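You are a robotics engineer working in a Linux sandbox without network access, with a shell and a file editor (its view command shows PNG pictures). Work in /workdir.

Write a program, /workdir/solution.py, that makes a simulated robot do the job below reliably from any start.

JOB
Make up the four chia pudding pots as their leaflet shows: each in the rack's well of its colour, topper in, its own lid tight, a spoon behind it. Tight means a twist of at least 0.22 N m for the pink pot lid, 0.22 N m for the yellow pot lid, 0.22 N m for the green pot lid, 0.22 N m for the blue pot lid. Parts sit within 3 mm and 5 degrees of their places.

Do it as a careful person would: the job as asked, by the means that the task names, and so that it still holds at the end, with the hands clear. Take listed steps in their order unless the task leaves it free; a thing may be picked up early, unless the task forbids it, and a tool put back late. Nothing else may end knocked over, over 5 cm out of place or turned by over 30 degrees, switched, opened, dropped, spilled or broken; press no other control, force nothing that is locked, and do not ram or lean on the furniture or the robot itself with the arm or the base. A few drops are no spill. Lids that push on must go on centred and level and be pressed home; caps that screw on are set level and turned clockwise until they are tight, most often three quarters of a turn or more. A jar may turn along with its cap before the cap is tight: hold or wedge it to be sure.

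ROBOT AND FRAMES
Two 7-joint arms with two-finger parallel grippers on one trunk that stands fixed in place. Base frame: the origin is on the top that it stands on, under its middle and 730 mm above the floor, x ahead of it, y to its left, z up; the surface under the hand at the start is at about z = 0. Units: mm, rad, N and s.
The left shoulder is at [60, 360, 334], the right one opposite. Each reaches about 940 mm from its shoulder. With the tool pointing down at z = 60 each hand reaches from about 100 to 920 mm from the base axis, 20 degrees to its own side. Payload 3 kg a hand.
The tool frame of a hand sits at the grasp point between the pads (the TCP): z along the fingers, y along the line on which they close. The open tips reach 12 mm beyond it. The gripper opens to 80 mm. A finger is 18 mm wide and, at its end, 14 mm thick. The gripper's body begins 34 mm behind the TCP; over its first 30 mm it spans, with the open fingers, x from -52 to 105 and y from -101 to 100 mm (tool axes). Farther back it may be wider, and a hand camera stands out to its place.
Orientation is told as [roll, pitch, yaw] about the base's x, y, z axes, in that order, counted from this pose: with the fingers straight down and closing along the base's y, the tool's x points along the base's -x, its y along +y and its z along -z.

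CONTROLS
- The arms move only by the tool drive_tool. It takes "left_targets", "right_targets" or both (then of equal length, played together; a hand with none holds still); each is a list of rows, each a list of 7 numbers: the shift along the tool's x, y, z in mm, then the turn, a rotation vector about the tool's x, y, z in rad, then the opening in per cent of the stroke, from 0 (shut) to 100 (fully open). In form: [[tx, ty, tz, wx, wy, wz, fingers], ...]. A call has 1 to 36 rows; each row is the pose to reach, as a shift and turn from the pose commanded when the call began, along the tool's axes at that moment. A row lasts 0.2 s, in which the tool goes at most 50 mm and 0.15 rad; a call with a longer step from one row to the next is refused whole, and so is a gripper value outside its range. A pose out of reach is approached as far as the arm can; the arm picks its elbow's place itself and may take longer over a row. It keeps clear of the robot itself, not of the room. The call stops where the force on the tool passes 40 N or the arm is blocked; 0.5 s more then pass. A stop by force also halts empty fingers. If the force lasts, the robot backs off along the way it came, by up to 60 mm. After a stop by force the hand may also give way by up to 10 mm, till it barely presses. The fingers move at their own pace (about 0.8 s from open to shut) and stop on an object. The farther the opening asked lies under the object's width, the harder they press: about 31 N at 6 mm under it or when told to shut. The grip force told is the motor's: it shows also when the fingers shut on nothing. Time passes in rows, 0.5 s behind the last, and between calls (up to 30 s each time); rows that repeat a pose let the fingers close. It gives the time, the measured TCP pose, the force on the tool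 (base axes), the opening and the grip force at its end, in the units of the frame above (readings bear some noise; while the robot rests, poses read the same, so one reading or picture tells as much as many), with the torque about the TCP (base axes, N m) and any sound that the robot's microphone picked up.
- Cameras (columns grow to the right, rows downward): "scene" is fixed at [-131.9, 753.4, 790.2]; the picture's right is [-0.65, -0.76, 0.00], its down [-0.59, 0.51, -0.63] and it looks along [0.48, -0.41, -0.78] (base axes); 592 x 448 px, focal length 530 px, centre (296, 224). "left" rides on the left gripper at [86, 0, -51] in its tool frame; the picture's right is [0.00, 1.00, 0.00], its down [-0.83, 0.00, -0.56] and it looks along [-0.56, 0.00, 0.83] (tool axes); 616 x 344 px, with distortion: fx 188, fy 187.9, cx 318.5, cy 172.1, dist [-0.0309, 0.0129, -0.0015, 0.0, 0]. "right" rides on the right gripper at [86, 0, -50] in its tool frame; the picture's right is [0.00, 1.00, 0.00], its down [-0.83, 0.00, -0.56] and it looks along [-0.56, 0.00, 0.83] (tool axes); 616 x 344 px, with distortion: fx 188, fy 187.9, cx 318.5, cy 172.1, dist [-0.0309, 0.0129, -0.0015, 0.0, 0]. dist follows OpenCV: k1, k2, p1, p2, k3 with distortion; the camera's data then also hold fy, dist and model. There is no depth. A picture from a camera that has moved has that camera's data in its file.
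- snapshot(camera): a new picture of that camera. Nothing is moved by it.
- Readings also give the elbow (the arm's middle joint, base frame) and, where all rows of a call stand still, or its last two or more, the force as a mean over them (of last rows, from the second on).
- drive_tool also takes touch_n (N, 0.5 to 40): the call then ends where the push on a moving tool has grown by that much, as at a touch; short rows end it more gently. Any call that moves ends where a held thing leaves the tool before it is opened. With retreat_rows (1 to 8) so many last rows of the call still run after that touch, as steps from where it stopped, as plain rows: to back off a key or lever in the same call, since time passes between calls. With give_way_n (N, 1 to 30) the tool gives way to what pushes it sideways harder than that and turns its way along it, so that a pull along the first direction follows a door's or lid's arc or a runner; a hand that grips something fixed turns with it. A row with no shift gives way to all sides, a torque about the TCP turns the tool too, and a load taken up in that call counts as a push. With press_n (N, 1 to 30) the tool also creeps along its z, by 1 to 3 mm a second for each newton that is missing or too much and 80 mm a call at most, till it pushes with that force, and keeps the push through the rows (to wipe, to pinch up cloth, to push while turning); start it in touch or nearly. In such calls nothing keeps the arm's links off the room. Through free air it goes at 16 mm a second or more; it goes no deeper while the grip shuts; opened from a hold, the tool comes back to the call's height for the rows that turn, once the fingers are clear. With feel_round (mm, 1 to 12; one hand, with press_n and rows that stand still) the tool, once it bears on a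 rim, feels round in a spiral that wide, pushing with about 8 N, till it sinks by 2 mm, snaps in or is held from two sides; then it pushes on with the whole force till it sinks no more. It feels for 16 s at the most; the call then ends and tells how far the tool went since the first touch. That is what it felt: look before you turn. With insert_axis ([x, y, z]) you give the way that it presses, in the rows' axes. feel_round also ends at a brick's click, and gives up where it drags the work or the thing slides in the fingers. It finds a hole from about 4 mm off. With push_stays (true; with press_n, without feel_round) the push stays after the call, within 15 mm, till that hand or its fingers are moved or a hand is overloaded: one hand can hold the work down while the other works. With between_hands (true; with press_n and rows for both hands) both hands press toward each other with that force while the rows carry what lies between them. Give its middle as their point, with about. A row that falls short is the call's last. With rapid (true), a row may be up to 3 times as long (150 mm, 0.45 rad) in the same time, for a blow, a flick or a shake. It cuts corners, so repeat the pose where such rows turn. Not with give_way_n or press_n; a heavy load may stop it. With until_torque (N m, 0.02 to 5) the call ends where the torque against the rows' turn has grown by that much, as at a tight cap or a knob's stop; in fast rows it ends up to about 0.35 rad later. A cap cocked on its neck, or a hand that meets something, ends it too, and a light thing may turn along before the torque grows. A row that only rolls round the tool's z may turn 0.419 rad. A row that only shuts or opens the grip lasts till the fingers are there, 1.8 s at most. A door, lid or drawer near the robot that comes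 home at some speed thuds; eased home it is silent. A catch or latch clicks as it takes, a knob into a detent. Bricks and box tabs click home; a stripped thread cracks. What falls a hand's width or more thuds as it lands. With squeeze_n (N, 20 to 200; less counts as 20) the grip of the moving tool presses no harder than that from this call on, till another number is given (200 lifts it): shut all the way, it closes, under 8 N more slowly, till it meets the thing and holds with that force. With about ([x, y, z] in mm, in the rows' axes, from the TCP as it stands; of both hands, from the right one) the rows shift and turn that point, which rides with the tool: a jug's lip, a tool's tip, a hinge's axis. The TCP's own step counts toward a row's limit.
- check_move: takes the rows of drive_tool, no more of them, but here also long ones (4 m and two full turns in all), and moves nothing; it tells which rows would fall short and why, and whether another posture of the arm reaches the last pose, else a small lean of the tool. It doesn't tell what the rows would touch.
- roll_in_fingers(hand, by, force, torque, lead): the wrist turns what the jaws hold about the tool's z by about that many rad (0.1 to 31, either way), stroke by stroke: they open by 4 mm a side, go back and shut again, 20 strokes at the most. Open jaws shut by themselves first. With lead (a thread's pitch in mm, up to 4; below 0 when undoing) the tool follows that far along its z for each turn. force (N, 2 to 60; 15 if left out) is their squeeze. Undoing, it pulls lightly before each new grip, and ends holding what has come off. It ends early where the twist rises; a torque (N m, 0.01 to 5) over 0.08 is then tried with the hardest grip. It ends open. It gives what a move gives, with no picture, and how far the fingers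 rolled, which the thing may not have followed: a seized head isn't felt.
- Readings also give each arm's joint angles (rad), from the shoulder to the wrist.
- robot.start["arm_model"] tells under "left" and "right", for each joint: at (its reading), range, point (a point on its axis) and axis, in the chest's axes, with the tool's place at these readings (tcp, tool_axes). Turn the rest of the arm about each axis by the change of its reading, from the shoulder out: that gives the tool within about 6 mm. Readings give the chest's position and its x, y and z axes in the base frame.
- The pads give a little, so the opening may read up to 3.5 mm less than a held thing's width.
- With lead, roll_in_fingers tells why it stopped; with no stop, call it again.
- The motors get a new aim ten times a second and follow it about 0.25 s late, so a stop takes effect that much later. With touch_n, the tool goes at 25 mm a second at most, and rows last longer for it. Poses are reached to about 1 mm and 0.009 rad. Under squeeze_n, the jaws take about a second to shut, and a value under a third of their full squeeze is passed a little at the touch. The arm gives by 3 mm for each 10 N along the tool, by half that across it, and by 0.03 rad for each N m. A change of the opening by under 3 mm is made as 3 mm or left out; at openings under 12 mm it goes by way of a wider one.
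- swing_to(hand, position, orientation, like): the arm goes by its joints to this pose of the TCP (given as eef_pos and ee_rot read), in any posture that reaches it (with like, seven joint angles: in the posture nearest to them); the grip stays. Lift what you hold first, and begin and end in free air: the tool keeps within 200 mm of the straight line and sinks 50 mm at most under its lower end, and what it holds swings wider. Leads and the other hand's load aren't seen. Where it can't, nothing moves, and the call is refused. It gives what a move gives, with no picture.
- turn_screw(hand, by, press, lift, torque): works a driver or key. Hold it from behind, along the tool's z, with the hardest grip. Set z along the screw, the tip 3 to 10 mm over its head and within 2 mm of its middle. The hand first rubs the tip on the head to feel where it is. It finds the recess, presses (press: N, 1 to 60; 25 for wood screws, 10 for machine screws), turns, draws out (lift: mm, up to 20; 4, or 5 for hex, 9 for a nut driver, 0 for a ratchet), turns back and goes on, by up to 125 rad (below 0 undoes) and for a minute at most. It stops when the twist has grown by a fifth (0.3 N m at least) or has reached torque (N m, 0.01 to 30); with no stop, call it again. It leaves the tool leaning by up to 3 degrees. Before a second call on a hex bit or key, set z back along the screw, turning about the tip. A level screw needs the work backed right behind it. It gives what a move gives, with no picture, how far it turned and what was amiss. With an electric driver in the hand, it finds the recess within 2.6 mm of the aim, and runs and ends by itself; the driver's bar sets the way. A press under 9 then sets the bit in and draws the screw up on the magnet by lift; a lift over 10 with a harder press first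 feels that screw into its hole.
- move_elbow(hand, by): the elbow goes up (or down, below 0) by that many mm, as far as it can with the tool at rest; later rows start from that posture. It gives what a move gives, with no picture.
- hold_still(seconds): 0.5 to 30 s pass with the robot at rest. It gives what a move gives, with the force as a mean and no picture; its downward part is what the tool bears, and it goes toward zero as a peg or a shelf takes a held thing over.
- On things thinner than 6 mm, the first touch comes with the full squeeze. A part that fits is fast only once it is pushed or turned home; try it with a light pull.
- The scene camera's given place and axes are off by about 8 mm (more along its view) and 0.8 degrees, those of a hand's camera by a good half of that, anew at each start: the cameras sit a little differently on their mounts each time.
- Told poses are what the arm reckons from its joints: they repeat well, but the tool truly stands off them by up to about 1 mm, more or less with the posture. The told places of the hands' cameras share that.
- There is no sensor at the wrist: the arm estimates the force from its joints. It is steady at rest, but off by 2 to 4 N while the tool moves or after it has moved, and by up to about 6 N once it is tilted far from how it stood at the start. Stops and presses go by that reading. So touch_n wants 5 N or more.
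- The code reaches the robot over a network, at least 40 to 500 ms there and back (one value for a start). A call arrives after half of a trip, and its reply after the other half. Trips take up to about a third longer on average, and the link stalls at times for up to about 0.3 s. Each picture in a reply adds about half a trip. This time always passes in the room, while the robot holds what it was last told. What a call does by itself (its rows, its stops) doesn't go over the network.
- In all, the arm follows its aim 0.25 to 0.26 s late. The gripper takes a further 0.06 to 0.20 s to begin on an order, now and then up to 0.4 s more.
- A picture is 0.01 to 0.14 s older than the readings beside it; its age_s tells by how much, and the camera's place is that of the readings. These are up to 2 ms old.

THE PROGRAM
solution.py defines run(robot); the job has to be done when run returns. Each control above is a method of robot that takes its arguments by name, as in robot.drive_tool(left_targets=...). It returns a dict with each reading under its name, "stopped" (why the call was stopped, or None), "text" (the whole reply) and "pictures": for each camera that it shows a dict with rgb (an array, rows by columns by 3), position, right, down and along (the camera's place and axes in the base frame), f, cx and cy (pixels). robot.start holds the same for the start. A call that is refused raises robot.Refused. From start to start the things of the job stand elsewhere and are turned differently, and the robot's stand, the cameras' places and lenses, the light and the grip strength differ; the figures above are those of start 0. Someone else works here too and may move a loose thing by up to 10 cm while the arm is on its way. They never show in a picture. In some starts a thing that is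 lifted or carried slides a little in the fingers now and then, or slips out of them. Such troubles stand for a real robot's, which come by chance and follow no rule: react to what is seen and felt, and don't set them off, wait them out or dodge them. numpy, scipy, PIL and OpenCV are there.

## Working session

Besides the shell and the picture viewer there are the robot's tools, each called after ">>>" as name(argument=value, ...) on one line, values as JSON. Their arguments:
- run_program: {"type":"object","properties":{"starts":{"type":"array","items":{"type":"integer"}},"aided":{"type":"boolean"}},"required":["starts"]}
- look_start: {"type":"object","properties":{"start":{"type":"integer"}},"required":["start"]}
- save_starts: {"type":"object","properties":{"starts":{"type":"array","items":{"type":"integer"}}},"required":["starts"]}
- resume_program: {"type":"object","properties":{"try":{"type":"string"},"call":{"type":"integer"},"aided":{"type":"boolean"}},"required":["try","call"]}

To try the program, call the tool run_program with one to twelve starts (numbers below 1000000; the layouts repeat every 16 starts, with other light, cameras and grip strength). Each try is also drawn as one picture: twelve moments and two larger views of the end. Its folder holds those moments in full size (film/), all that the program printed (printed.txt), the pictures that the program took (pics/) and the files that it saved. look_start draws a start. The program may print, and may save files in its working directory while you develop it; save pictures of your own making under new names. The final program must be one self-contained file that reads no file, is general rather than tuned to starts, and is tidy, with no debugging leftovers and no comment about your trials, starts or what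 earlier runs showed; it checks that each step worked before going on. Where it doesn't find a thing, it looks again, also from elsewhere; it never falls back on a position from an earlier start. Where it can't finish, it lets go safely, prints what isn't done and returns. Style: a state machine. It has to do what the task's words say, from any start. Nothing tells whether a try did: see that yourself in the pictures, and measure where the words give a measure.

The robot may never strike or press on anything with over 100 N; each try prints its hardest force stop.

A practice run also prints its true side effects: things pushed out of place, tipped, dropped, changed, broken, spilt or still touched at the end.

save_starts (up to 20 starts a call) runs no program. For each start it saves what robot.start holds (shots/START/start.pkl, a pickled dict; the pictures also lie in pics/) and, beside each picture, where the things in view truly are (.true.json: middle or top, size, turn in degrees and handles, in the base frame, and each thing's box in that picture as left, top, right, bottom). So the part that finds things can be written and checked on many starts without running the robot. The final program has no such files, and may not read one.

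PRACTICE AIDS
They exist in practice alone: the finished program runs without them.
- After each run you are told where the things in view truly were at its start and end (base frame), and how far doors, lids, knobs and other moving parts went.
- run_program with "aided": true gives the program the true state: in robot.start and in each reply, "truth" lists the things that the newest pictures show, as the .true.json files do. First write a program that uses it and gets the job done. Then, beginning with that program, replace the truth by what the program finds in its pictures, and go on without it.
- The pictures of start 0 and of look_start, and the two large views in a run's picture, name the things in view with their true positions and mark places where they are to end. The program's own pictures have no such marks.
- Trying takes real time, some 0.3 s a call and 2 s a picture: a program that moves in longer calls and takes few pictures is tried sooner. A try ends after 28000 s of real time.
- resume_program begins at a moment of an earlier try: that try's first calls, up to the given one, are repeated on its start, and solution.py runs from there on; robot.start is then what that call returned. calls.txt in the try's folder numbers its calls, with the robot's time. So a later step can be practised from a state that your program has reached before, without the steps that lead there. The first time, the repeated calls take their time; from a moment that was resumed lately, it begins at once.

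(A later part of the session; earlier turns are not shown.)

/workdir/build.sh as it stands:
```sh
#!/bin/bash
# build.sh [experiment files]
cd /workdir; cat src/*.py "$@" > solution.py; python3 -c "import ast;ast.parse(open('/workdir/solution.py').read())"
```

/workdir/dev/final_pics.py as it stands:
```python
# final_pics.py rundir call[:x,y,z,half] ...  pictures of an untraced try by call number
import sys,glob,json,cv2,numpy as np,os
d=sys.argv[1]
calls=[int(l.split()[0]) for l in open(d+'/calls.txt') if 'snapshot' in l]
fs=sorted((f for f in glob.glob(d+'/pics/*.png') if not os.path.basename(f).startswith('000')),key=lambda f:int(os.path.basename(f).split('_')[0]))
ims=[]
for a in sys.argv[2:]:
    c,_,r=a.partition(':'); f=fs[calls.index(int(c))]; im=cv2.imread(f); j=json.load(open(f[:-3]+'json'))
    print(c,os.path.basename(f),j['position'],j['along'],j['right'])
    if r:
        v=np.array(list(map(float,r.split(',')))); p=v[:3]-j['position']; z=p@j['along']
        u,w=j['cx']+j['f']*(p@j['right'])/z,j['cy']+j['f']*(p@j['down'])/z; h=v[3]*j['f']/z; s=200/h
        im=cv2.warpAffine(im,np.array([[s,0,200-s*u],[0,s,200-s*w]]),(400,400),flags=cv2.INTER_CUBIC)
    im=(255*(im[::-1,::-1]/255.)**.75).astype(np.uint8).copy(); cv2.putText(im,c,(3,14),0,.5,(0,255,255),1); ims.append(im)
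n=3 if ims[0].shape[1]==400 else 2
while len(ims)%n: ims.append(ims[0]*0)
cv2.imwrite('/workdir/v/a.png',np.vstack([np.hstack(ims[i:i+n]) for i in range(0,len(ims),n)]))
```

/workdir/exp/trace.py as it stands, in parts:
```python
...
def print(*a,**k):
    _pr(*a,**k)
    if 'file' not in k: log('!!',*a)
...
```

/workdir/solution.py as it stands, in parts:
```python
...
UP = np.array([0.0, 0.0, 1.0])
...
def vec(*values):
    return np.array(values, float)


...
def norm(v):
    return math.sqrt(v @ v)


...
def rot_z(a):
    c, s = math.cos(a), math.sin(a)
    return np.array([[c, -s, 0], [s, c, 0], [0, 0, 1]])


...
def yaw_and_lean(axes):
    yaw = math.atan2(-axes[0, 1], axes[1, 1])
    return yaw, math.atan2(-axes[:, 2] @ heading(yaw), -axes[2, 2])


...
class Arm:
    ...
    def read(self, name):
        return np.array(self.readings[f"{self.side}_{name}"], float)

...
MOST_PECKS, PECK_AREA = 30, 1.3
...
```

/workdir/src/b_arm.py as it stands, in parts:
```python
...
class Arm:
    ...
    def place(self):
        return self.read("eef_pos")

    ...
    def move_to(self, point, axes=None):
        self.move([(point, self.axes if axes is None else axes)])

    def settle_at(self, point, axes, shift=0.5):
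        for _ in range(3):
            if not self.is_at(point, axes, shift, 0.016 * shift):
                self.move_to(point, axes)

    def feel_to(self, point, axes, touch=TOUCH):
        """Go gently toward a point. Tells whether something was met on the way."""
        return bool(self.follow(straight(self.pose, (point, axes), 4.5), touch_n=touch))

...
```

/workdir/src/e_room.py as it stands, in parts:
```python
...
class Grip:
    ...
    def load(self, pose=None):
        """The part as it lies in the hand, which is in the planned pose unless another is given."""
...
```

```bash
cd /workdir && python3 dev/final_pics.py runs/114_start1187 619 684 687 692; cat exp/trace.py | head -60; sed -n 1,60p exp/e55.py; grep -n "^class Load" -A48 solution.py; grep -n "^class Grip" -A50 solution.py
```

```text
619 672_left.png [459.6, 178.4, 104.8] [-0.9834, 0.1776, -0.0373] [-0.1776, -0.9841, -0.0037]
684 738_left.png [495.5, 173.2, 111.1] [-0.9838, 0.1742, -0.0405] [-0.1744, -0.9846, 0.0005]
687 741_left.png [477.8, 309.0, 260.6] [-0.4313, -0.3632, -0.8258] [0.6449, -0.7643, -0.0007]
692 746_left.png [202.2, 77.3, 260.8] [0.4267, 0.3635, -0.8281] [-0.6434, 0.7655, 0.0045]

# ---- development only ----
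import pickle, time, traceback
np.set_printoptions(precision=1, suppress=True)
SAVED=[]; LOG=open('log.txt','w'); NCALL=[0]; JOB=[None]
def log(*a): print(*a,file=LOG,flush=True)
class Spy:
    def __init__(s,r): s.r=r; s.start=r.start; s.Refused=r.Refused
    def __getattr__(s,n):
        def f(**k):
            NCALL[0]+=1
            out=getattr(s.r,n)(**k)
            if n=='snapshot':
                a=JOB[0].arms[k['camera']]
                SAVED.append(dict(tag=str(JOB[0].step.text if JOB[0].step else 'survey'),side=a.side,pic=out['pictures'][a.side],place=a.place,axes=a.axes,width=a.width,truth=out.get('truth'),error=a.camera.error.copy(),cast=a.camera.cast.copy(),call=NCALL[0]))
                log('#%d pic %d'%(NCALL[0],len(SAVED)-1))
            elif n=='check_move':
                if 'short' in out['text']: log('#%d check'%NCALL[0],out['text'][:250])
            elif n in('move_elbow','swing_to'):
                log('#%d %s t%.0f'%(NCALL[0],n,out['clock']),out[k['hand']+'_joint angles'],out[k['hand']+'_elbow'],out['stopped'])
            else:
                side='left' if 'left_targets' in k or k.get('hand')=='left' else 'right'; rows=k.get(side+'_targets',[])
                g=lambda x:np.array(out[side+'_'+x],float); ax=Rotation.from_euler('xyz',g('ee_rot')).as_matrix()@FINGERS_DOWN
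                o=''.join(' %s=%s'%(x,k[x]) for x in k if 'targets' not in x and x!='insert_axis')
                log('#%d %s%d t%.0f'%(NCALL[0],side[0],len(rows),out['clock']),g('eef_pos'),np.degrees(yaw_and_lean(ax)),'F',g('ft_force'),'Mz %.2f w%.1f'%(g('moment')[2],g('grip_width'))+o,*([g('joint angles')] if abs(ax[2,2])<.4 else []),*(['STOP',out['stopped'][:200]] if out['stopped'] else []),*(['SOUND',out[x]] for x in out if 'sound' in x or 'heard' in x))
                if 'feel_round' in k: log('    ',[ (x,out[x]) for x in out if 'feel' in x or 'felt' in x])
            return out
        return f
_pr=print
def print(*a,**k):
    _pr(*a,**k)
    if 'file' not in k: log('!!',*a)
_fit=fit_shape; FITS=[]
def fit_shape(outline,pictures,place,axes,*a,**k):
    f=_fit(outline,pictures,place,axes,*a,**k)
    n=getattr(getattr(outline,'__self__',None),'name','near')
    if len(a) and a[0] is ASTRAY_SPREAD: return f
    if len(pictures)<=2 or f.support>.35: log('   fit',n,f.place,'d',f.place-place,'tilt %.1f sup %.2f n %d'%(math.degrees(f.tilt),f.support,f.count))
    if len(pictures)==1: FITS.append((len(SAVED)-1,n,f.place,f.axes,f.support))
    return f
def _wrap(cls,name,show=None):
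    old=getattr(cls,name)
    def new(self,*a,**k):
        if not show: log('==',name,self.step.text if self.step else '')
        r=old(self,*a,**k)
        if show: log('  ',name,show(self,r))
        return r
    setattr(cls,name,new)
for n in ('look_round','stand_up','hand_over','nudge','make_room','lay_down','fetch','insert','tighten','turn','check','release','set_down','inspect','finish'): _wrap(Job,n)
_wrap(Job,'approach',lambda s,r:'%s %s %s cost %.0f yaw %.0f lean %.0f hold %s+%.0f tilt %.0f'%((g:=s.grip).arm.side,g.part.name,g.part.place,g.cost,math.degrees(g.yaw),math.degrees(g.lean),g.hold,g.raised,math.degrees(g.tilt)) if r else 'NONE')
_wrap(Job,'find_astray',lambda s,r:'%s %s'%(r,[(p.name,p.middle,round(math.degrees(tilt_of(p.axes))),round(math.degrees(yaw_of(p.axes,2)))) for p in s.room.kit if p.astray]))
_wrap(Job,'measure_load',lambda s,r:'%s lean %.1f'%(s.load.place,math.degrees(s.load.lean)))
_wrap(Job,'hover_for',lambda s,w:'%s lean %.0f %.0f -> %.0f'%(w.arm.side,*np.degrees([w.lean,w.first,w.last])))
_wrap(Job,'look_at',lambda s,f:'None' if f is None else '%s tilt %.1f sup %.2f'%(f.place,math.degrees(f.tilt),f.support))
_wrap(Job,'short_of',lambda s,r:'%.1f'%r)
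_wrap(Job,'look_past_load',lambda s,r:'%s'%s.room.rack.place)
_wrap(Job,'aim',lambda s,r:'%s'%r[0])
import io,zlib,base64,enum
STATES={}
class Pk(pickle.Pickler):
def experiment(job):
    job.step=next(s for s in job.steps if s.text=='pink lid tight')
    room, stack = job.room, job.room.rack.stacks['pink']; lid=stack[-1]
    sweeps = sweeps_for(room, job.arms.values(), lid.place + (Lid.tips - 2) * UP, LID_OPENING, stack, TURNING_LEANS)
    sweeps.sort(key=lambda s: 0.1 * s.cost + 4 * s.lean + 0.5 * (s.arm in job.parked) - min(s.span, math.pi))
    sweep = job.hover_for(sweeps, lid.place + Lid.tips * UP, LID_OPENING); arm=sweep.arm; R=job.arms['right']
    def tr(side='left'):
        T=arm.robot.r.snapshot(camera=side)['truth']; T=T if isinstance(T,list) else T['things']
        g=lambda n:next((t for t in T if t['name']==n),None)
        l,p=g('pink pot lid'),g('pink pudding pot')
        return (int((l['yaw']-p['yaw']+180)%360-180),int(p['yaw']),int(l['yaw'])) if l and p else None
    fit = job.look_at([arm.camera.snap()], lid); lid.place = at_height(fit.place, lid.place[2])
    log('RES start',tr())
    job.come_down(sweep, lid.place + Lid.tips * UP, lid)
    for _ in range(2): job.screw(sweep, lid, rad(219), LIGHT_PUSH)
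    log('RES down',tr())
    behind = (sweep.first - yaw_and_lean(arm.axes)[0] + 0.2) % math.tau - 0.2
    back = replace(sweep, first=sweep.first - behind, last=0).poses(lid.place + Lid.tips * UP); arm.move(back)
    arm.close_on(Lid.width,'lid'); rise=arm.place[2]-6
    A=attitude(0,0); arm.move([(arm.place+60*UP,A),(vec(400,100,300),A),(vec(460,0,370),A)])
    point=arm.place-(rise-30)*UP; level=attitude(math.pi/2,-math.pi/2); away=vec(0,-110,0)
    R.readings=arm.readings; R.opening=80
    R.move([(R.place+0*UP,R.axes)]); job.parked.discard(R)
    job.travel(R,point+vec(0,-230,0),math.pi/2,MEETING_LEAN)
    R.move([(point+vec(0,-230,0),level),(point+away,level),(point,level)]); R.settle_at(point,level)
    R.close_on(Pot.width,'pot'); arm.readings=R.readings
    place,axes=arm.pose; log('RES held',tr('right'))
    def go(a):
        arm.send([(place,rot_z(-rad(a))@axes)]*3)
        log('RES cmd %.0f at %.1f'%(a,-math.degrees(yaw_and_lean(arm.axes)[0])),'L %.2f R %.2f'%(arm.readings['left_moment'][2],arm.readings['right_moment'][2]),tr('right'))
        return abs(arm.readings['right_moment'][2]-R0)
    R0=arm.readings['right_moment'][2]; log('RES R0',R0)
    a=0
    for a in [0,4,8,10]+list(range(12,50,1)):
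        if go(a)>0.7: break
    for b in range(a-1,a-22,-1): go(b)
1260:class Load:
1261-    """A part in a hand: its pose in the tool's axes, and its tilt toward the hand's yaw when it is put down."""
1262-    part: Part
1263-    place: np.ndarray
1264-    axes: np.ndarray
1265-    tilt: float
1266-
1267-    @property
1268-    def lean(self):
1269-        """The hand's lean at which the part can be put down."""
1270-        return wrap(math.atan2(self.axes[0, 2], -self.axes[2, 2]) + self.tilt)
1271-
1272-    def points(self):
1273-        return self.place + self.part.body() @ self.axes.T
1274-
1275-    def tool_pose(self, spot, yaw):
1276-        axes = attitude(yaw, self.lean)
1277-        return self.part.resting(spot, self.tilt, yaw)[0] - axes @ self.place, axes
1278-
1279-    def can_be_let_go(self):
1280-        """Whether it keeps off the palm, and points away to be handed over or meets the table before the hand."""
1281-        point, axes = self.tool_pose(0 * UP, 0)
1282-        lowest = point[2] + (hand_points(FULL_OPENING) @ axes[2]).min()
1283-        suits = self.axes[2, 2] > 0.9 if self.part.upside_down else abs(self.lean) < MOST_LEAN and lowest > TABLE_GAP
1284-        return suits and self.points()[:, 2].min() > PALM
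1285-
1286-
1287-@dataclass
1288-class Grip:
1289-    """A way to take a part. One that does not stand is taken at a hold on its axis, or a little over it."""
1290-    cost: float
1291-    arm: Arm
1292-    part: Part
1293-    yaw: float
1294-    lean: float
1295-    hold: float = None
1296-    raised: float = 0.0
1297-    tilt: float = 0.0
1298-
1299-    @property
1300-    def axes(self):
1301-        return attitude(self.yaw, self.lean)
1302-
1303-    @property
1304-    def opening(self):
1305-        return min(self.part.width + 19, FULL_OPENING)
1306-
1307-    def places(self):
1308-        """The TCP's places on the way in: where it hovers, over the part, and round it."""
1288:class Grip:
1289-    """A way to take a part. One that does not stand is taken at a hold on its axis, or a little over it."""
1290-    cost: float
1291-    arm: Arm
1292-    part: Part
1293-    yaw: float
1294-    lean: float
1295-    hold: float = None
1296-    raised: float = 0.0
1297-    tilt: float = 0.0
1298-
1299-    @property
1300-    def axes(self):
1301-        return attitude(self.yaw, self.lean)
1302-
1303-    @property
1304-    def opening(self):
1305-        return min(self.part.width + 19, FULL_OPENING)
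1306-
1307-    def places(self):
1308-        """The TCP's places on the way in: where it hovers, over the part, and round it."""
1309-        point = self.part.point((self.hold or self.part.tips + tip_drop(self.lean)) * UP) + self.raised * UP
1310-        return [point + LIFT * UP - HOVER * self.axes[:, 2], point + LIFT * UP, point]
1311-
1312-    def load(self, pose=None):
1313-        """The part as it lies in the hand, which is in the planned pose unless another is given."""
1314-        tool_place, tool_axes = pose or (self.places()[-1], self.axes)
1315-        place, axes = self.part.place, self.part.axes
1316-        if self.part.astray:
1317-            axes = rot_z(self.yaw) @ rot_y(math.atan2(axes[:, 2] @ heading(self.yaw), axes[2, 2]))
1318-            place = self.part.point(self.hold * UP) - self.hold * axes[:, 2]
1319-        return Load(self.part, tool_axes.T @ (place - tool_place), tool_axes.T @ axes, self.tilt)
1320-
1321-    def lookout(self):
1322-        """Where the hand waits to look: a leaning camera sees a standing pot's band only from the side."""
1323-        aside = 90 if isinstance(self.part, Pot) and not self.hold and self.lean > 0 else 0
1324-        return self.places()[0] + aside * self.axes[:, 1]
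1325-
1326-    def likeness(self, point, axes):
1327-        """From 0 to 1, how nearly the hand takes up the room that it does in another pose."""
1328-        apart = 1 - np.abs((self.axes * axes).sum(0)[1:])
1329-        return math.exp(-6 * apart.sum() - (norm(self.places()[-1] - point) / 40) ** 2)
1330-
1331-    def misgivings(self, room):
1332-        """The cost of being like the poses in which a hand has met something."""
1333-        return 40 * sum(self.likeness(*pose) for pose in room.barred)
1334-
1335-
1336-def seat_yaws(room, arm, load, seat):
1337-    """The costs of the yaws at which a load can be lowered to a seat, least first."""
1338-    options = []
```

View /workdir/v/a.png

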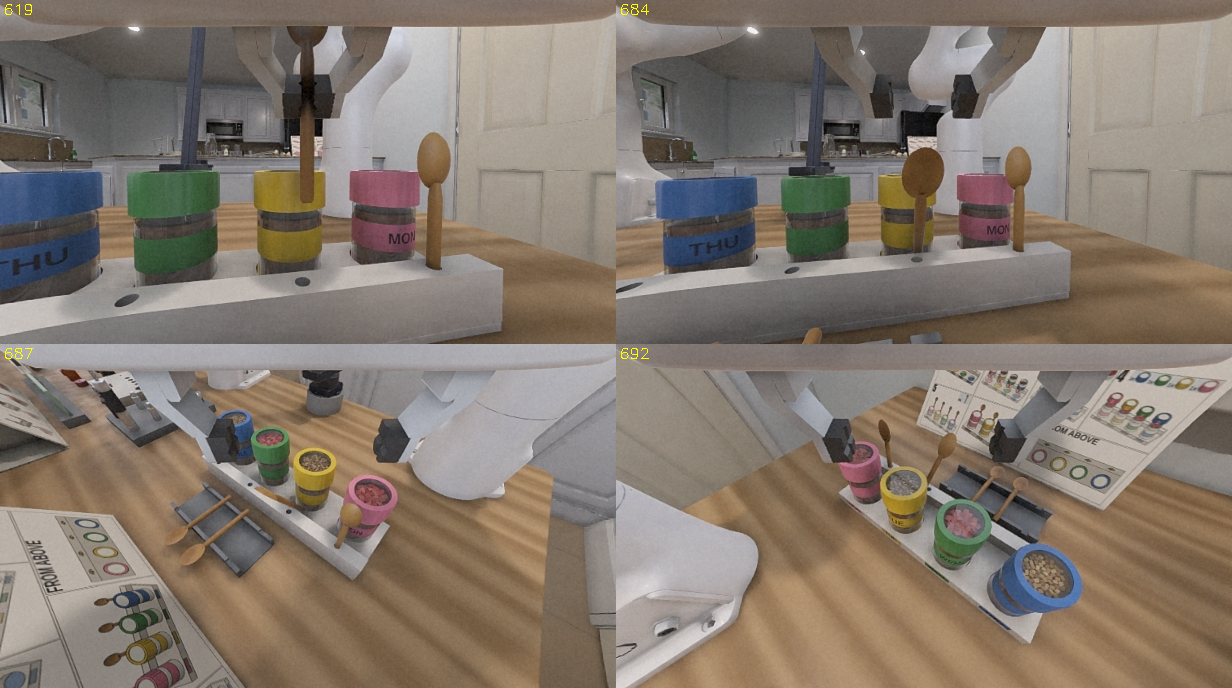

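```bash
cd /workdir; sed -n 60,120p exp/trace.py; grep -n "^class Arm" -A135 solution.py | cut -d- -f2- | head -190
```

```text
class Pk(pickle.Pickler):
    def persistent_id(s,o):
        if isinstance(o,Spy): return 'ROBOT'
        if isinstance(o,State): return 'State.'+o.name
        if isinstance(o,type) and globals().get(o.__name__) is o and o.__module__==Job.__module__: return o.__name__
        if o is JOB[0].refused: return 'REFUSED'
    def reducer_override(s,o):
        if type(o).__module__==Job.__module__ and not isinstance(o,(type,State)): return object.__new__,(type(o),),o.__dict__
        return NotImplemented
def freeze(job):
    for a in job.arms.values(): a.readings={k:v for k,v in a.readings.items() if k not in('pictures','truth','text')}
    c=job.room.clutter; job.room.clutter=np.clip(c,-100,100).round().astype(np.int8)
    b=io.BytesIO(); Pk(b).dump(job); job.room.clutter=c; STATES[NCALL[0]]=base64.b85encode(zlib.compress(b.getvalue())).decode()
_choose=Job.choose
def _ch(self):
    freeze(self); log('STATE',NCALL[0]); return _choose(self)
Job.choose=_ch
def regrid(c):
    if c.shape!=VOXEL_COUNTS: c=np.concatenate([c[:,:1].repeat(10,1),c],1)
    return c.astype(float)
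def thaw(blob,spy):
    class Un(pickle.Unpickler):
        def persistent_load(s,i): return spy if i=='ROBOT' else spy.Refused if i=='REFUSED' else eval(i)
    job=Un(io.BytesIO(zlib.decompress(base64.b85decode(blob)))).load(); job.room.clutter=regrid(job.room.clutter)
    job.__dict__.setdefault('mishap',job.room.rack.place)
    for p in job.room.kit+job.room.parts+job.room.comb.spoons:
        p.__dict__.setdefault('astray',False); p.__dict__.setdefault('patches',type(p)(p.name,p.kind).patches if not isinstance(p,Spoon) else [])
    lr=Job.look_round
    def once(self,first=[1]): return State.CHOOSE if first and first.pop() else lr(self)
    Job.look_round=once
    return job
def run(robot):
    if 'BLOB' in globals(): NCALL[0]=BLOBCALL; JOB[0]=job=thaw(BLOB,Spy(robot))
    else: JOB[0]=job=Job(Spy(robot))
    try: (globals().get('experiment') or Job.run)(job)
    except Exception: log(traceback.format_exc()); print(traceback.format_exc()[-600:])
    finally:
        pickle.dump(STATES,open('states.pkl','wb')); pickle.dump(SAVED,open('saved.pkl','wb')); pickle.dump(FITS,open('fits.pkl','wb'))
        pickle.dump(dict(rack=(job.room.rack.place,job.room.rack.axes),clutter=job.room.clutter.astype(np.float16),cams={s:(a.camera.error,a.camera.cast) for s,a in job.arms.items()}),open('world.pkl','wb'))
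_wrap(Job,'approach_for',lambda s,r:'%s %s cost %.0f yaw %.0f lean %.0f shift %s'%(r,(g:=s.grip).arm.side,g.cost,math.degrees(g.yaw),math.degrees(g.lean),g.shift))
120:class Arm:
    """One arm: its last readings, what it can reach, and its moves."""

    def __init__(self, robot, side):
        self.robot, self.side = robot, side
        self.readings = robot.start
        self.shoulder = vec(*robot.start["chest position"]) + robot.start["arm_model"][side]["point"][0]
        self.outward = 1 if side == "left" else -1
        self.home = at_height(self.shoulder + 320 * heading(self.outward * HOME_BEARING), 400)
        self.opening = self.width
        self.camera = Camera(self)

    def read(self, name):
        return np.array(self.readings[f"{self.side}_{name}"], float)

    @property
    def place(self):
        return self.read("eef_pos")

    @property
    def axes(self):
        return Rotation.from_euler("xyz", self.read("ee_rot")).as_matrix() @ FINGERS_DOWN

    @property
    def pose(self):
        return self.place, self.axes

    @property
    def width(self):
        return float(self.read("grip_width"))

    @property
    def force(self):
        return self.read("ft_force")

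    def bearing(self, point):
        return math.atan2(point[1] - self.shoulder[1], point[0] - self.shoulder[0])

    def radius(self, point):
        return norm(point[:2] - self.shoulder[:2])

    def swivel(self, point, yaw):
        """The yaw relative to the arm's bearing, on the turn that the last joint can make."""
        middle = self.outward * sum(ROLL_RANGE) / 2
        return middle + wrap(yaw - self.bearing(point) - middle)

    def margin(self, point, axes):
        """How far inside the reach a pose lies with the elbow up, in mm; below 0 it is outside."""
        along = axes[:, 2]
        flange = point - WRIST_TO_TCP * along - self.shoulder
        forearm = unit(at_height(flange, 0))
        forward = along[2] * forearm - (along @ forearm) * UP
        for _ in range(4):
            offset = unit(forearm - (forearm @ along) * along)
            offset *= math.copysign(1, -offset @ forward)
            wrist = flange - WRIST_OFFSET * offset
            span = norm(wrist)
            cosine = (FOREARM ** 2 + span ** 2 - UPPER_ARM ** 2) / (2 * FOREARM * span)
            dip = math.acos(max(-1, min(cosine, 1))) - FOREARM_BEND - math.asin(wrist[2] / span)
            forearm = math.cos(dip) * unit(at_height(wrist, 0)) - math.sin(dip) * UP
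        roll = self.outward * math.atan2(-offset @ axes[:, 1], -offset @ axes[:, 0])
        middle, half = sum(ROLL_RANGE) / 2, (ROLL_RANGE[1] - ROLL_RANGE[0]) / 2
        bend = math.atan2(forearm @ offset, forearm @ along)
        return min(span - WRIST_NEAREST, WRIST_FARTHEST - span, MOST_INTRUSION - self.intrusion(point, axes),
                   100 * (half - abs(wrap(roll - middle))), 100 * (bend + 0.4), 100 * (2.95 - bend))

    def intrusion(self, point, axes):
        """How far the wrist is inside the room that is best left to the other arm's shoulder."""
        wrist = point - WRIST_TO_TCP * axes[:, 2]
        return max(0.0, ELBOW_ROOM - norm((wrist - self.shoulder * (1, -1, 1))[:2]))

    def within_reach(self, point, axes):
        """The point, moved along its radius toward the middle of the reach as far as needed."""
        step = heading(self.bearing(point)) * math.copysign(6, 500 - self.radius(point))
        tries = [point + k * step for k in range(40)]
        return next((moved for moved in tries if self.margin(moved, axes) > 4), point)

    def arc(self, start, point, yaw, lean, height, lane):
        """Poses that lead from a pose up to a height, round the shoulder, and down to a point.

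        With a lane the hand goes to that x first, and keeps to it while it crosses and turns.
        """
        place, (yaw0, lean0) = start[0], yaw_and_lean(start[1])
        swivel0 = self.swivel(place, yaw0)
        if norm(place - self.place) < 1:
            roll = self.outward * self.read("joint angles")[6]
            swivel0 = roll + wrap(swivel0 - roll)
        first = vec(self.bearing(place), self.radius(place), max(height, place[2]), swivel0, lean0)
        last = vec(self.bearing(point), self.radius(point), max(height, point[2]), self.swivel(point, yaw), lean)
        level = []
        for share in np.linspace(0, 1, 41):
            bearing, radius, z, swivel, tilt = first + (last - first) * (ramp(share, 0.5, 0.6) if lane else share)
            axes = attitude(bearing + swivel, tilt)
            passed = at_height(self.shoulder + radius * heading(bearing), z)
            if lane:
                passed[0] += (lane - passed[0]) * min(1.0, 5 * share, 5 * (1 - share))
            level.append((self.within_reach(passed, axes), axes))
        across = level[:1]
        for pose, following in zip(level[1:], level[2:] + [None]):
            if following is None or len(straight(across[-1], following)) > 1:
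                across += straight(across[-1], pose)
        return straight(start, level[0]), across[1:], straight(level[-1], (point, attitude(yaw, lean)))

    def rows(self, poses):
        """Poses as rows, whose turns run on smoothly beyond half a turn."""
        place, axes = self.pose
        percent = float(np.clip(100 * self.opening / FULL_OPENING, 0, 100))
        rows, last = [], np.zeros(3)
        for point, turned in poses:
            turn = turn_between(axes, turned)
            last = min((turn + k * math.tau * unit(turn) for k in (0, -1, 1)), key=lambda w: norm(w - last))
            rows.append([*map(float, axes.T @ (point - place)), *map(float, last), percent])
        return {f"{self.side}_targets": rows}

    def can_follow(self, before, way, after):
        some = way[::-math.ceil(len(way) / (ROWS_PER_CALL - len(before) - len(after)))][::-1]
        return "fall short" not in self.robot.check_move(**self.rows([*before, *some, *after]))["text"]

    def send(self, poses, **options):
        self.readings = self.robot.drive_tool(**self.rows(poses), **options)
        return self.readings["stopped"]

    def follow(self, poses, **options):
        """Go through (point, axes) poses. Gives the reason if the arm was stopped on the way."""
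        left = poses[:1] + [row for pair in zip(poses, poses[1:]) for row in straight(*pair)] + poses[-1:]
        while left:
            rows = straight(self.pose, left[0]) + left[1:]
            rows, left = rows[:ROWS_PER_CALL], rows[ROWS_PER_CALL:]
            stopped = self.send(rows, **options)
            if not stopped and not self.is_at(*rows[-1], 6, 0.08):
                stopped = self.send(straight(self.pose, rows[-1]) + rows[-1:], **options)
            if stopped:
                return stopped
            if not self.is_at(*rows[-1], 6, 0.08):
                raise Trouble(f"the {self.side} arm cannot go on")
        return None
```

```bash
cd /workdir && python3 - <<'E'
import json,glob
f=sorted(glob.glob('shots/*/pics/*left*.true.json'))[0]
T=json.load(open(f)); T=T if isinstance(T,list) else T['things']
for t in T:
    if 'spoon' in t['name'] or 'rack' in t['name']: print(t)
E
```

```text
{'name': 'white pot rack', 'centre': [323.0, 250.0, 20.0], 'size': [340.0, 102.0, 40.0], 'yaw': -90.0, 'tilt': 0, 'foot_top_z': [0.0, 40.0], 'box': [13, -13, 341, 71]}
{'name': 'bamboo spoon', 'centre': [471.0, 319.0, 20.0], 'size': [23.0, 7.0, 119.0], 'yaw': 90.0, 'tilt': 90, 'foot_top_z': [16.0, 23.0], 'box': [261, 99, 280, 171]}
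{'name': 'bamboo spoon', 'centre': [471.0, 273.0, 20.0], 'size': [23.0, 7.0, 119.0], 'yaw': 90.0, 'tilt': 90, 'foot_top_z': [16.0, 23.0], 'box': [228, 99, 253, 171]}
{'name': 'bamboo spoon', 'centre': [471.0, 227.0, 20.0], 'size': [23.0, 7.0, 119.0], 'yaw': 90.0, 'tilt': 90, 'foot_top_z': [16.0, 23.0], 'box': [196, 99, 228, 171]}
{'name': 'bamboo spoon', 'centre': [471.0, 181.0, 20.0], 'size': [23.0, 7.0, 119.0], 'yaw': 90.0, 'tilt': 90, 'foot_top_z': [16.0, 23.0], 'box': [164, 99, 201, 171]}
{'name': 'grey spoon comb', 'centre': [455.0, 250.0, 10.0], 'size': [180.0, 72.0, 20.0], 'yaw': -90.0, 'tilt': 0, 'foot_top_z': [0.0, 20.0], 'box': [156, 102, 286, 149]}
```

```bash
cd /workdir && cp solution.py solution_final_v114.py && cat > exp/e60.py <<'E'

np.set_printoptions(precision=1, suppress=True)
def run(robot):
    arm=object.__new__(Arm); arm.robot,arm.side,arm.readings,arm.outward,arm.opening=robot,'left',robot.start,1,0
    arm.shoulder=vec(60,360,334)
    def tr(tag,all=False):
        T=robot.snapshot(camera='left')['truth']; T=T if isinstance(T,list) else T['things']
        S=min((t for t in T if t['name']=='bamboo spoon'),key=lambda t:norm(vec(*t['centre'])-arm.place))
        print(tag,'tcp',arm.place,'F',arm.force,'spoon',S['centre'],S['yaw'],S['tilt'],S['foot_top_z'],[ (t['centre'],t['yaw']) for t in T if 'rack' in t['name']])
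        if all: print([(t['name'],t['centre']) for t in T if 'pudding' in t['name'] or 'spoon' in t['name']], np.degrees(yaw_and_lean(arm.axes)))
    tr('start',True)
    yaw=yaw_and_lean(arm.axes)[0]; axes=arm.axes; first=arm.place-15*UP
    offsets = np.array(list(product(np.arange(-6, 6.1, 0.3), np.arange(-4.5, 4.6, 0.3), [0])))
    places, chance = first + offsets @ rot_z(yaw).T, np.exp(-0.5 * (offsets ** 2) @ vec(0.25, 0.45, 0))
    for k in range(18):
        point=places[chance.argmax()]
        arm.settle_at(point+15*UP,axes)
        for push in (5,10):
            if arm.place[2]-point[2]>1: arm.feel_to(point,axes,push)
        tr('peck %d'%k)
        if arm.place[2]-point[2]<4: break
        chance *= 1 - 0.8 * np.exp(-((places - arm.place)[:, :2] ** 2).sum(1) / PECK_AREA)
        arm.move_to(arm.place + 4 * UP)
E
./build.sh exp/e60.py; grep -n "def settle_at" -A32 src/b_arm.py
```

```text
174:    def settle_at(self, point, axes, shift=0.5):
175-        for _ in range(3):
176-            if not self.is_at(point, axes, shift, 0.016 * shift):
177-                self.move_to(point, axes)
178-
179-    def feel_to(self, point, axes, touch=TOUCH):
180-        """Go gently toward a point. Tells whether something was met on the way."""
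181-        return bool(self.follow(straight(self.pose, (point, axes), 4.5), touch_n=touch))
182-
183-    def is_barred(self, point, axes, touch=TOUCH):
184-        """Feel toward a point. Tells whether something is in the way: one touch may be the joints' friction."""
185-        for _ in range(3):
186-            last = self.place
187-            if not self.feel_to(point, axes, touch) or norm(self.place - point) < 2.5:
188-                return False
189-        return norm(self.place - last) < 2 or self.feel_to(point, axes, touch)
190-
191-    def stay(self, rows, **options):
192-        return self.send([self.pose] * rows, **options)
193-
194-    def pressing(self, push):
195-        """The options of a call in which the tool presses straight down."""
196-        return {"press_n": push, "insert_axis": [float(value) for value in self.axes.T @ -UP]}
197-
198-    def ease_off(self):
199-        """Take back the way by which the arm has given under a downward push."""
200-        if self.force[2] > 4:
201-            self.send([(self.place + (self.force[2] - 2) / STIFFNESS * UP, self.axes)] * 2)
202-
203-    def spin(self, angle, **options):
204-        """Turn about the vertical through the TCP. Gives the reason if the turn was stopped."""
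205-        place, axes = self.pose
206-        count = math.ceil(abs(angle) / ROW_TURN)
```

>>> resume_program(try="114_start1187", call=620, aided=true)

```text
start 1187: the program ran to its end; ended at 1196 s after 66 calls; force stops 2, the hardest at 40 N; side effects: cp spoon0 is still touched; picture: runs/115_start1187/film.png
truly, at the start (base frame, mm): white pot rack middle [323.0, 150.0, 20.0], turned -90.0 degrees; pink pudding pot middle [320.0, -150.0, 39.0], turned -79.0 degrees; strawberry topper middle [115.0, -89.0, 13.0], turned -64.0 degrees; bamboo spoon middle [457.0, 176.0, 20.0], turned 89.0 degrees; yellow pudding pot middle [478.0, 306.0, 39.0], turned -102.0 degrees; granola topper middle [164.0, 242.0, 13.0], turned -110.0 degrees; bamboo spoon middle [457.0, 130.0, 20.0], turned 89.0 degrees; green pudding pot middle [326.0, 476.0, 39.0], turned 101.0 degrees; strawberry topper middle [201.0, 332.0, 13.0], turned -74.0 degrees; bamboo spoon middle [456.0, 84.0, 20.0], turned 89.0 degrees; blue pudding pot middle [460.0, -54.0, 39.0], turned -94.0 degrees; granola topper middle [384.0, -67.0, 13.0], turned -101.0 degrees; bamboo spoon middle [456.0, 38.0, 20.0], turned 89.0 degrees; pink pot lid middle [193.0, 431.0, 14.0], turned -27.0 degrees; yellow pot lid middle [230.0, -91.0, 14.0], turned -54.0 degrees; green pot lid middle [514.0, -184.0, 14.0], turned -111.0 degrees
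truly, at the end (base frame, mm): white pot rack middle [326.0, 150.0, 20.0], turned -90.0 degrees; pink pudding pot middle [311.0, 280.0, 45.0], turned 96.0 degrees; strawberry topper middle [311.0, 108.0, 84.0], turned -126.0 degrees; bamboo spoon middle [363.0, 194.0, 92.0], turned -100.0 degrees; yellow pudding pot middle [311.0, 194.0, 45.0], turned -81.0 degrees; granola topper middle [311.0, 21.0, 84.0], turned 178.0 degrees; bamboo spoon middle [457.0, 130.0, 20.0], turned 89.0 degrees; green pudding pot middle [311.0, 108.0, 45.0], turned -71.0 degrees; strawberry topper middle [311.0, 280.0, 84.0], turned -162.0 degrees; blue pudding pot middle [311.0, 20.0, 45.0], turned 127.0 degrees; granola topper middle [310.0, 194.0, 84.0], turned -150.0 degrees; bamboo spoon middle [366.0, 279.0, 66.0], turned 90.0 degrees; pink pot lid middle [311.0, 280.0, 86.0], turned 138.0 degrees; yellow pot lid middle [311.0, 194.0, 86.0], turned 69.0 degrees; green pot lid middle [311.0, 108.0, 86.0], turned 40.0 degrees; blue pot lid middle [311.0, 20.0, 86.0], turned -21.0 degrees
start tcp [368.2 194.9 103.7] F [-2.4 -2.2 -3. ] spoon [364.0, 196.0, 104.0] -100.0 0 [44.0, 164.0] [([326.0, 150.0, 20.0], -90.0)]
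[('pink pudding pot', [311.0, 280.0, 45.0]), ('bamboo spoon', [364.0, 196.0, 104.0]), ('yellow pudding pot', [311.0, 194.0, 45.0]), ('bamboo spoon', [457.0, 130.0, 20.0]), ('green pudding pot', [311.0, 108.0, 45.0]), ('bamboo spoon', [456.0, 84.0, 20.0]), ('blue pudding pot', [311.0, 21.0, 45.0]), ('bamboo spoon', [366.0, 279.0, 66.0])] [169.9 -53.7]
peck 0 tcp [368.6 194.7  98.6] F [-1.6 -0.7 -3.4] spoon [365.0, 195.0, 100.0] -100.0 2 [40.0, 159.0] [([326.0, 150.0, 20.0], -90.0)]
peck 1 tcp [367.  195.4  98.6] F [-2.3 -2.6 -2.5] spoon [363.0, 196.0, 100.0] -100.0 3 [40.0, 159.0] [([326.0, 150.0, 20.0], -90.0)]
peck 2 tcp [370.2 195.   98.3] F [-1.4 -1.  -2.9] spoon [366.0, 196.0, 100.0] -100.0 3 [40.0, 159.0] [([326.0, 150.0, 20.0], -90.0)]
peck 3 tcp [368.2 193.9  98. ] F [-2.6 -1.7 -1.9] spoon [364.0, 195.0, 100.0] -100.0 3 [40.0, 159.0] [([326.0, 150.0, 20.0], -90.0)]
peck 4 tcp [369.4 196.   98.3] F [-2.4 -1.7 -2.1] spoon [365.0, 197.0, 100.0] -100.0 3 [40.0, 159.0] [([326.0, 150.0, 20.0], -90.0)]
peck 5 tcp [366.5 193.5  97.8] F [-1.9 -1.7 -4.1] spoon [363.0, 194.0, 100.0] -100.0 5 [40.0, 159.0] [([326.0, 150.0, 20.0], -90.0)]
peck 6 tcp [368.2 196.6  97.5] F [-1.6 -1.4 -3.2] spoon [364.0, 197.0, 100.0] -100.0 6 [40.0, 159.0] [([326.0, 150.0, 20.0], -90.0)]
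peck 7 tcp [370.1 193.8  97.4] F [-2.7 -1.3 -3.2] spoon [366.0, 194.0, 100.0] -100.0 7 [40.0, 159.0] [([326.0, 150.0, 20.0], -90.0)]
peck 8 tcp [365.8 194.9  97. ] F [-3.8  0.4 -2.3] spoon [362.0, 196.0, 99.0] -100.0 8 [40.0, 159.0] [([326.0, 150.0, 20.0], -90.0)]
peck 9 tcp [366.2 196.7  96.5] F [-2.3 -0.2 -5.2] spoon [363.0, 197.0, 99.0] -100.0 9 [40.0, 159.0] [([326.0, 150.0, 20.0], -90.0)]
peck 10 tcp [369.4 193.3  96. ] F [-3.4  0.6 -3.4] spoon [366.0, 194.0, 99.0] -100.0 12 [40.0, 158.0] [([326.0, 150.0, 20.0], -90.0)]
peck 11 tcp [367.1 193.   88.9] F [-4.  -1.1 -2.4] spoon [363.0, 194.0, 92.0] -100.0 12 [33.0, 151.0] [([326.0, 150.0, 20.0], -90.0)]
```

```bash
cd /workdir; d=$(ls -dt runs/* | head -1); echo $d; cat $d/printed.txt
```

```text
runs/115_start1187
start tcp [368.2 194.9 103.7] F [-2.4 -2.2 -3. ] spoon [364.0, 196.0, 104.0] -100.0 0 [44.0, 164.0] [([326.0, 150.0, 20.0], -90.0)]
[('pink pudding pot', [311.0, 280.0, 45.0]), ('bamboo spoon', [364.0, 196.0, 104.0]), ('yellow pudding pot', [311.0, 194.0, 45.0]), ('bamboo spoon', [457.0, 130.0, 20.0]), ('green pudding pot', [311.0, 108.0, 45.0]), ('bamboo spoon', [456.0, 84.0, 20.0]), ('blue pudding pot', [311.0, 21.0, 45.0]), ('bamboo spoon', [366.0, 279.0, 66.0])] [169.9 -53.7]
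peck 0 tcp [368.6 194.7  98.6] F [-1.6 -0.7 -3.4] spoon [365.0, 195.0, 100.0] -100.0 2 [40.0, 159.0] [([326.0, 150.0, 20.0], -90.0)]
peck 1 tcp [367.  195.4  98.6] F [-2.3 -2.6 -2.5] spoon [363.0, 196.0, 100.0] -100.0 3 [40.0, 159.0] [([326.0, 150.0, 20.0], -90.0)]
peck 2 tcp [370.2 195.   98.3] F [-1.4 -1.  -2.9] spoon [366.0, 196.0, 100.0] -100.0 3 [40.0, 159.0] [([326.0, 150.0, 20.0], -90.0)]
peck 3 tcp [368.2 193.9  98. ] F [-2.6 -1.7 -1.9] spoon [364.0, 195.0, 100.0] -100.0 3 [40.0, 159.0] [([326.0, 150.0, 20.0], -90.0)]
peck 4 tcp [369.4 196.   98.3] F [-2.4 -1.7 -2.1] spoon [365.0, 197.0, 100.0] -100.0 3 [40.0, 159.0] [([326.0, 150.0, 20.0], -90.0)]
peck 5 tcp [366.5 193.5  97.8] F [-1.9 -1.7 -4.1] spoon [363.0, 194.0, 100.0] -100.0 5 [40.0, 159.0] [([326.0, 150.0, 20.0], -90.0)]
peck 6 tcp [368.2 196.6  97.5] F [-1.6 -1.4 -3.2] spoon [364.0, 197.0, 100.0] -100.0 6 [40.0, 159.0] [([326.0, 150.0, 20.0], -90.0)]
peck 7 tcp [370.1 193.8  97.4] F [-2.7 -1.3 -3.2] spoon [366.0, 194.0, 100.0] -100.0 7 [40.0, 159.0] [([326.0, 150.0, 20.0], -90.0)]
peck 8 tcp [365.8 194.9  97. ] F [-3.8  0.4 -2.3] spoon [362.0, 196.0, 99.0] -100.0 8 [40.0, 159.0] [([326.0, 150.0, 20.0], -90.0)]
peck 9 tcp [366.2 196.7  96.5] F [-2.3 -0.2 -5.2] spoon [363.0, 197.0, 99.0] -100.0 9 [40.0, 159.0] [([326.0, 150.0, 20.0], -90.0)]
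peck 10 tcp [369.4 193.3  96. ] F [-3.4  0.6 -3.4] spoon [366.0, 194.0, 99.0] -100.0 12 [40.0, 158.0] [([326.0, 150.0, 20.0], -90.0)]
peck 11 tcp [367.1 193.   88.9] F [-4.  -1.1 -2.4] spoon [363.0, 194.0, 92.0] -100.0 12 [33.0, 151.0] [([326.0, 150.0, 20.0], -90.0)]
```

```bash
cd /workdir && cp solution_final_v114.py solution.py && cat > dev/pecks.py <<'E'
import glob,re,numpy as np,collections
cnt=collections.Counter()
for f in sorted(glob.glob('runs/*/log.txt')):
    if int(f.split('/')[1].split('_')[0])<47: continue
    L=open(f).read().split('\n'); i=0
    while i<len(L):
        if L[i].startswith('== insert spoon'):
            j=i+1; seq=[]; last=None; yaw=0
            while j<len(L) and not L[j].startswith('=='):
                m=re.match(r'#\d+ [lr]\d+ t\d+ \[(.*?)\] \[(.*?)\]',L[j])
                if m:
                    p=np.array(m[1].split(),float); y=float(m[2].split()[0])
                    if 'touch_n' in L[j]: last=p; yaw=y
                    elif last is not None: seq.append(last); last=None
                j+=1
            cnt[len(seq)]+=1
            if len(seq)>=7:
                s=np.array(seq); h=np.array([np.cos(np.radians(yaw)),np.sin(np.radians(yaw))]); d=s[-1,:2]-s[0,:2]
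                print(f.split('/')[1],len(s),'along %.1f across %.1f'%(d@h,d@[-h[1],h[0]]),' '.join('%.1f'%v for v in s[0,2]-s[1:,2]))
            i=j
        else: i+=1
print(sorted(cnt.items()))
E
python3 dev/pecks.py | cut -c1-200
```

```text
047_start1019 14 along -1.6 across 1.5 0.2 0.1 0.2 0.3 0.2 0.1 0.1 0.2 0.1 0.1 0.2 0.0 -0.1
047_start1022 14 along -1.8 across -2.2 0.2 0.2 0.1 1.8 0.7 1.0 1.5 1.5 2.0 2.0 2.0 2.4 2.9
047_start1026 12 along 0.5 across 2.8 -0.1 -0.1 0.2 0.0 0.0 -0.1 -0.1 0.0 0.0 -0.1 9.3
047_start1026 7 along -0.8 across 1.5 -0.4 -0.4 -0.2 -0.3 -0.4 8.8
047_start1026 14 along -2.0 across -1.2 -0.1 0.1 0.0 -0.1 1.1 0.0 1.1 0.0 0.5 0.1 0.2 0.1 0.1
047_start1031 8 along -2.4 across 0.3 1.0 -0.2 1.3 0.0 0.1 0.0 9.4
047_start1031 13 along 1.3 across 2.3 -0.1 0.3 0.0 -0.1 0.0 0.0 0.0 0.0 -0.1 0.0 0.1 10.8
052_start1034 27 along -3.0 across 0.1 0.1 0.1 0.1 0.0 0.2 -0.1 0.3 0.1 0.0 0.1 -0.1 0.2 0.2 0.1 0.2 -0.1 0.1 0.1 0.3 0.1 0.1 0.3 0.1 0.1 0.3 11.4
052_start1036 8 along -0.3 across 1.0 0.0 -0.2 0.1 -1.3 -1.4 -1.3 9.8
053_start1050 11 along -1.5 across 1.0 -0.1 0.1 0.3 0.1 0.2 0.3 0.3 0.1 0.4 9.9
053_start1053 7 along -0.1 across -1.4 -1.1 0.0 -1.1 -1.1 -1.1 9.3
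054_start1056 61 along -8.8 across -0.4 -0.5 -1.3 -1.2 0.4 -1.4 -1.3 -1.3 -1.4 -1.2 -1.4 -1.5 -1.3 -1.4 -0.3 -1.4 -1.5 -1.3 -1.4 -1.4 -1.5 -1.3 -1.5 -1.5 -1.3 -1.3 -1.5 -1.3 -1.3 -1.5 -1.4 -1.4 -1.3 -
055_start1056 18 along 0.1 across -2.5 0.1 0.4 0.3 -0.2 -9.7 -9.7 -9.7 -9.6 -4.8 -8.8 -9.5 -9.3 -9.2 -9.2 -9.5 -9.3 -9.3
[(1, 380), (2, 12), (3, 10), (4, 3), (5, 1), (6, 2), (7, 2), (8, 2), (11, 1), (12, 1), (13, 1), (14, 3), (18, 1), (27, 1), (61, 1)]
```

```bash
cd /workdir && sed -e 's/for push in (5,10):/for push in (5,5):/; s/range(18)/range(22)/' -e 's/if arm.place\[2\]-point\[2\]>1: arm.feel_to(point,axes,push)/if arm.place[2]-point[2]>1 and abs(arm.place[2]-98.7)>0.8: arm.feel_to(point,axes,push); print("   z %.1f"%arm.place[2])/' exp/e60.py > exp/e61.py && ./build.sh exp/e61.py && grep -n "feel_to" exp/e61.py
```

```text
19:            if arm.place[2]-point[2]>1 and abs(arm.place[2]-98.7)>0.8: arm.feel_to(point,axes,push); print("   z %.1f"%arm.place[2])
```

>>> resume_program(try="114_start1187", call=620, aided=true)

```text
start 1187: the program ran to its end; ended at 1223 s after 102 calls; force stops 0; side effects: cp spoon0 is still touched; picture: runs/116_start1187/film.png
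truly, at the start (base frame, mm): white pot rack middle [323.0, 150.0, 20.0], turned -90.0 degrees; pink pudding pot middle [320.0, -150.0, 39.0], turned -79.0 degrees; strawberry topper middle [115.0, -89.0, 13.0], turned -64.0 degrees; bamboo spoon middle [457.0, 176.0, 20.0], turned 89.0 degrees; yellow pudding pot middle [478.0, 306.0, 39.0], turned -102.0 degrees; granola topper middle [164.0, 242.0, 13.0], turned -110.0 degrees; bamboo spoon middle [457.0, 130.0, 20.0], turned 89.0 degrees; green pudding pot middle [326.0, 476.0, 39.0], turned 101.0 degrees; strawberry topper middle [201.0, 332.0, 13.0], turned -74.0 degrees; bamboo spoon middle [456.0, 84.0, 20.0], turned 89.0 degrees; blue pudding pot middle [460.0, -54.0, 39.0], turned -94.0 degrees; granola topper middle [384.0, -67.0, 13.0], turned -101.0 degrees; bamboo spoon middle [456.0, 38.0, 20.0], turned 89.0 degrees; pink pot lid middle [193.0, 431.0, 14.0], turned -27.0 degrees; yellow pot lid middle [230.0, -91.0, 14.0], turned -54.0 degrees; green pot lid middle [514.0, -184.0, 14.0], turned -111.0 degrees
truly, at the end (base frame, mm): white pot rack middle [326.0, 150.0, 20.0], turned -90.0 degrees; pink pudding pot middle [311.0, 280.0, 45.0], turned 96.0 degrees; strawberry topper middle [311.0, 108.0, 84.0], turned -126.0 degrees; bamboo spoon middle [368.0, 197.0, 104.0], turned -100.0 degrees; yellow pudding pot middle [311.0, 194.0, 45.0], turned -81.0 degrees; granola topper middle [311.0, 21.0, 84.0], turned 178.0 degrees; bamboo spoon middle [457.0, 130.0, 20.0], turned 89.0 degrees; green pudding pot middle [311.0, 108.0, 45.0], turned -71.0 degrees; strawberry topper middle [311.0, 280.0, 84.0], turned -162.0 degrees; blue pudding pot middle [311.0, 20.0, 45.0], turned 127.0 degrees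; granola topper middle [310.0, 194.0, 84.0], turned -150.0 degrees; bamboo spoon middle [366.0, 279.0, 66.0], turned 90.0 degrees; pink pot lid middle [311.0, 280.0, 86.0], turned 138.0 degrees; yellow pot lid middle [311.0, 194.0, 86.0], turned 69.0 degrees; green pot lid middle [311.0, 108.0, 86.0], turned 40.0 degrees; blue pot lid middle [311.0, 20.0, 86.0], turned -21.0 degrees
] -100.0 1 [40.0, 159.0] [([326.0, 150.0, 20.0], -90.0)]
   z 98.9
peck 5 tcp [367.3 196.1  98.9] F [-1.3 -0.5 -1.2] spoon [363.0, 197.0, 100.0] -100.0 1 [40.0, 159.0] [([326.0, 150.0, 20.0], -90.0)]
   z 98.9
peck 6 tcp [365.7 194.8  98.9] F [-1.5 -0.5 -1.9] spoon [362.0, 196.0, 100.0] -100.0 1 [40.0, 159.0] [([326.0, 150.0, 20.0], -90.0)]
   z 98.9
peck 7 tcp [370.  195.4  98.9] F [-2.6 -1.5 -1.6] spoon [366.0, 196.0, 100.0] -100.0 1 [40.0, 159.0] [([326.0, 150.0, 20.0], -90.0)]
   z 99.1
peck 8 tcp [369.8 193.3  99.1] F [-3.2 -2.4 -2.6] spoon [366.0, 194.0, 100.0] -100.0 1 [40.0, 159.0] [([326.0, 150.0, 20.0], -90.0)]
   z 98.9
peck 9 tcp [367.1 193.5  98.9] F [-1.3 -0.4 -1.7] spoon [363.0, 194.0, 100.0] -100.0 1 [40.0, 159.0] [([326.0, 150.0, 20.0], -90.0)]
   z 98.8
peck 10 tcp [366.2 196.8  98.8] F [-2.   0.6 -3.5] spoon [362.0, 198.0, 100.0] -100.0 1 [40.0, 159.0] [([326.0, 150.0, 20.0], -90.0)]
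   z 98.8
peck 11 tcp [370.  197.5  98.8] F [-2.4  1.2 -1.8] spoon [366.0, 198.0, 100.0] -100.0 1 [40.0, 159.0] [([326.0, 150.0, 20.0], -90.0)]
   z 98.7
peck 12 tcp [371.9 195.   98.7] F [-1.6  0.8 -2. ] spoon [368.0, 196.0, 100.0] -100.0 1 [40.0, 159.0] [([326.0, 150.0, 20.0], -90.0)]
   z 98.9
peck 13 tcp [369.  193.7  98.9] F [-1.  -1.4 -1.6] spoon [365.0, 195.0, 100.0] -100.0 1 [40.0, 159.0] [([326.0, 150.0, 20.0], -90.0)]
   z 98.7
peck 14 tcp [364.8 196.   98.7] F [-3.5 -0.5 -2.8] spoon [361.0, 197.0, 100.0] -100.0 2 [40.0, 159.0] [([326.0, 150.0, 20.0], -90.0)]
   z 98.6
peck 15 tcp [365.8 193.4  98.6] F [-2.8 -1.5 -1.2] spoon [362.0, 194.0, 100.0] -100.0 2 [40.0, 159.0] [([326.0, 150.0, 20.0], -90.0)]
   z 98.4
peck 16 tcp [367.3 197.4  98.4] F [-1.  -2.2 -1.6] spoon [363.0, 198.0, 100.0] -100.0 2 [40.0, 159.0] [([326.0, 150.0, 20.0], -90.0)]
   z 98.4
peck 17 tcp [369.8 196.3  98.4] F [-0.7 -2.6 -3.4] spoon [366.0, 197.0, 100.0] -100.0 2 [40.0, 159.0] [([326.0, 150.0, 20.0], -90.0)]
   z 98.6
peck 18 tcp [371.7 194.   98.6] F [-2.3 -1.1 -3.5] spoon [368.0, 195.0, 100.0] -100.0 2 [40.0, 159.0] [([326.0, 150.0, 20.0], -90.0)]
   z 98.6
peck 19 tcp [366.7 195.5  98.6] F [-2.6  0.1 -2.7] spoon [363.0, 196.0, 100.0] -100.0 2 [40.0, 159.0] [([326.0, 150.0, 20.0], -90.0)]
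   z 98.5
peck 20 tcp [369.3 192.5  98.5] F [-3.   0.4 -2.7] spoon [365.0, 193.0, 100.0] -100.0 2 [40.0, 159.0] [([326.0, 150.0, 20.0], -90.0)]
   z 98.5
peck 21 tcp [371.7 195.9  98.5] F [-2.4 -0.7 -3. ] spoon [368.0, 197.0, 100.0] -100.0 2 [40.0, 159.0] [([326.0, 150.0, 20.0], -90.0)]
```

```bash
cd /workdir && cp solution_final_v114.py solution.py
```

```text
(no output)
```

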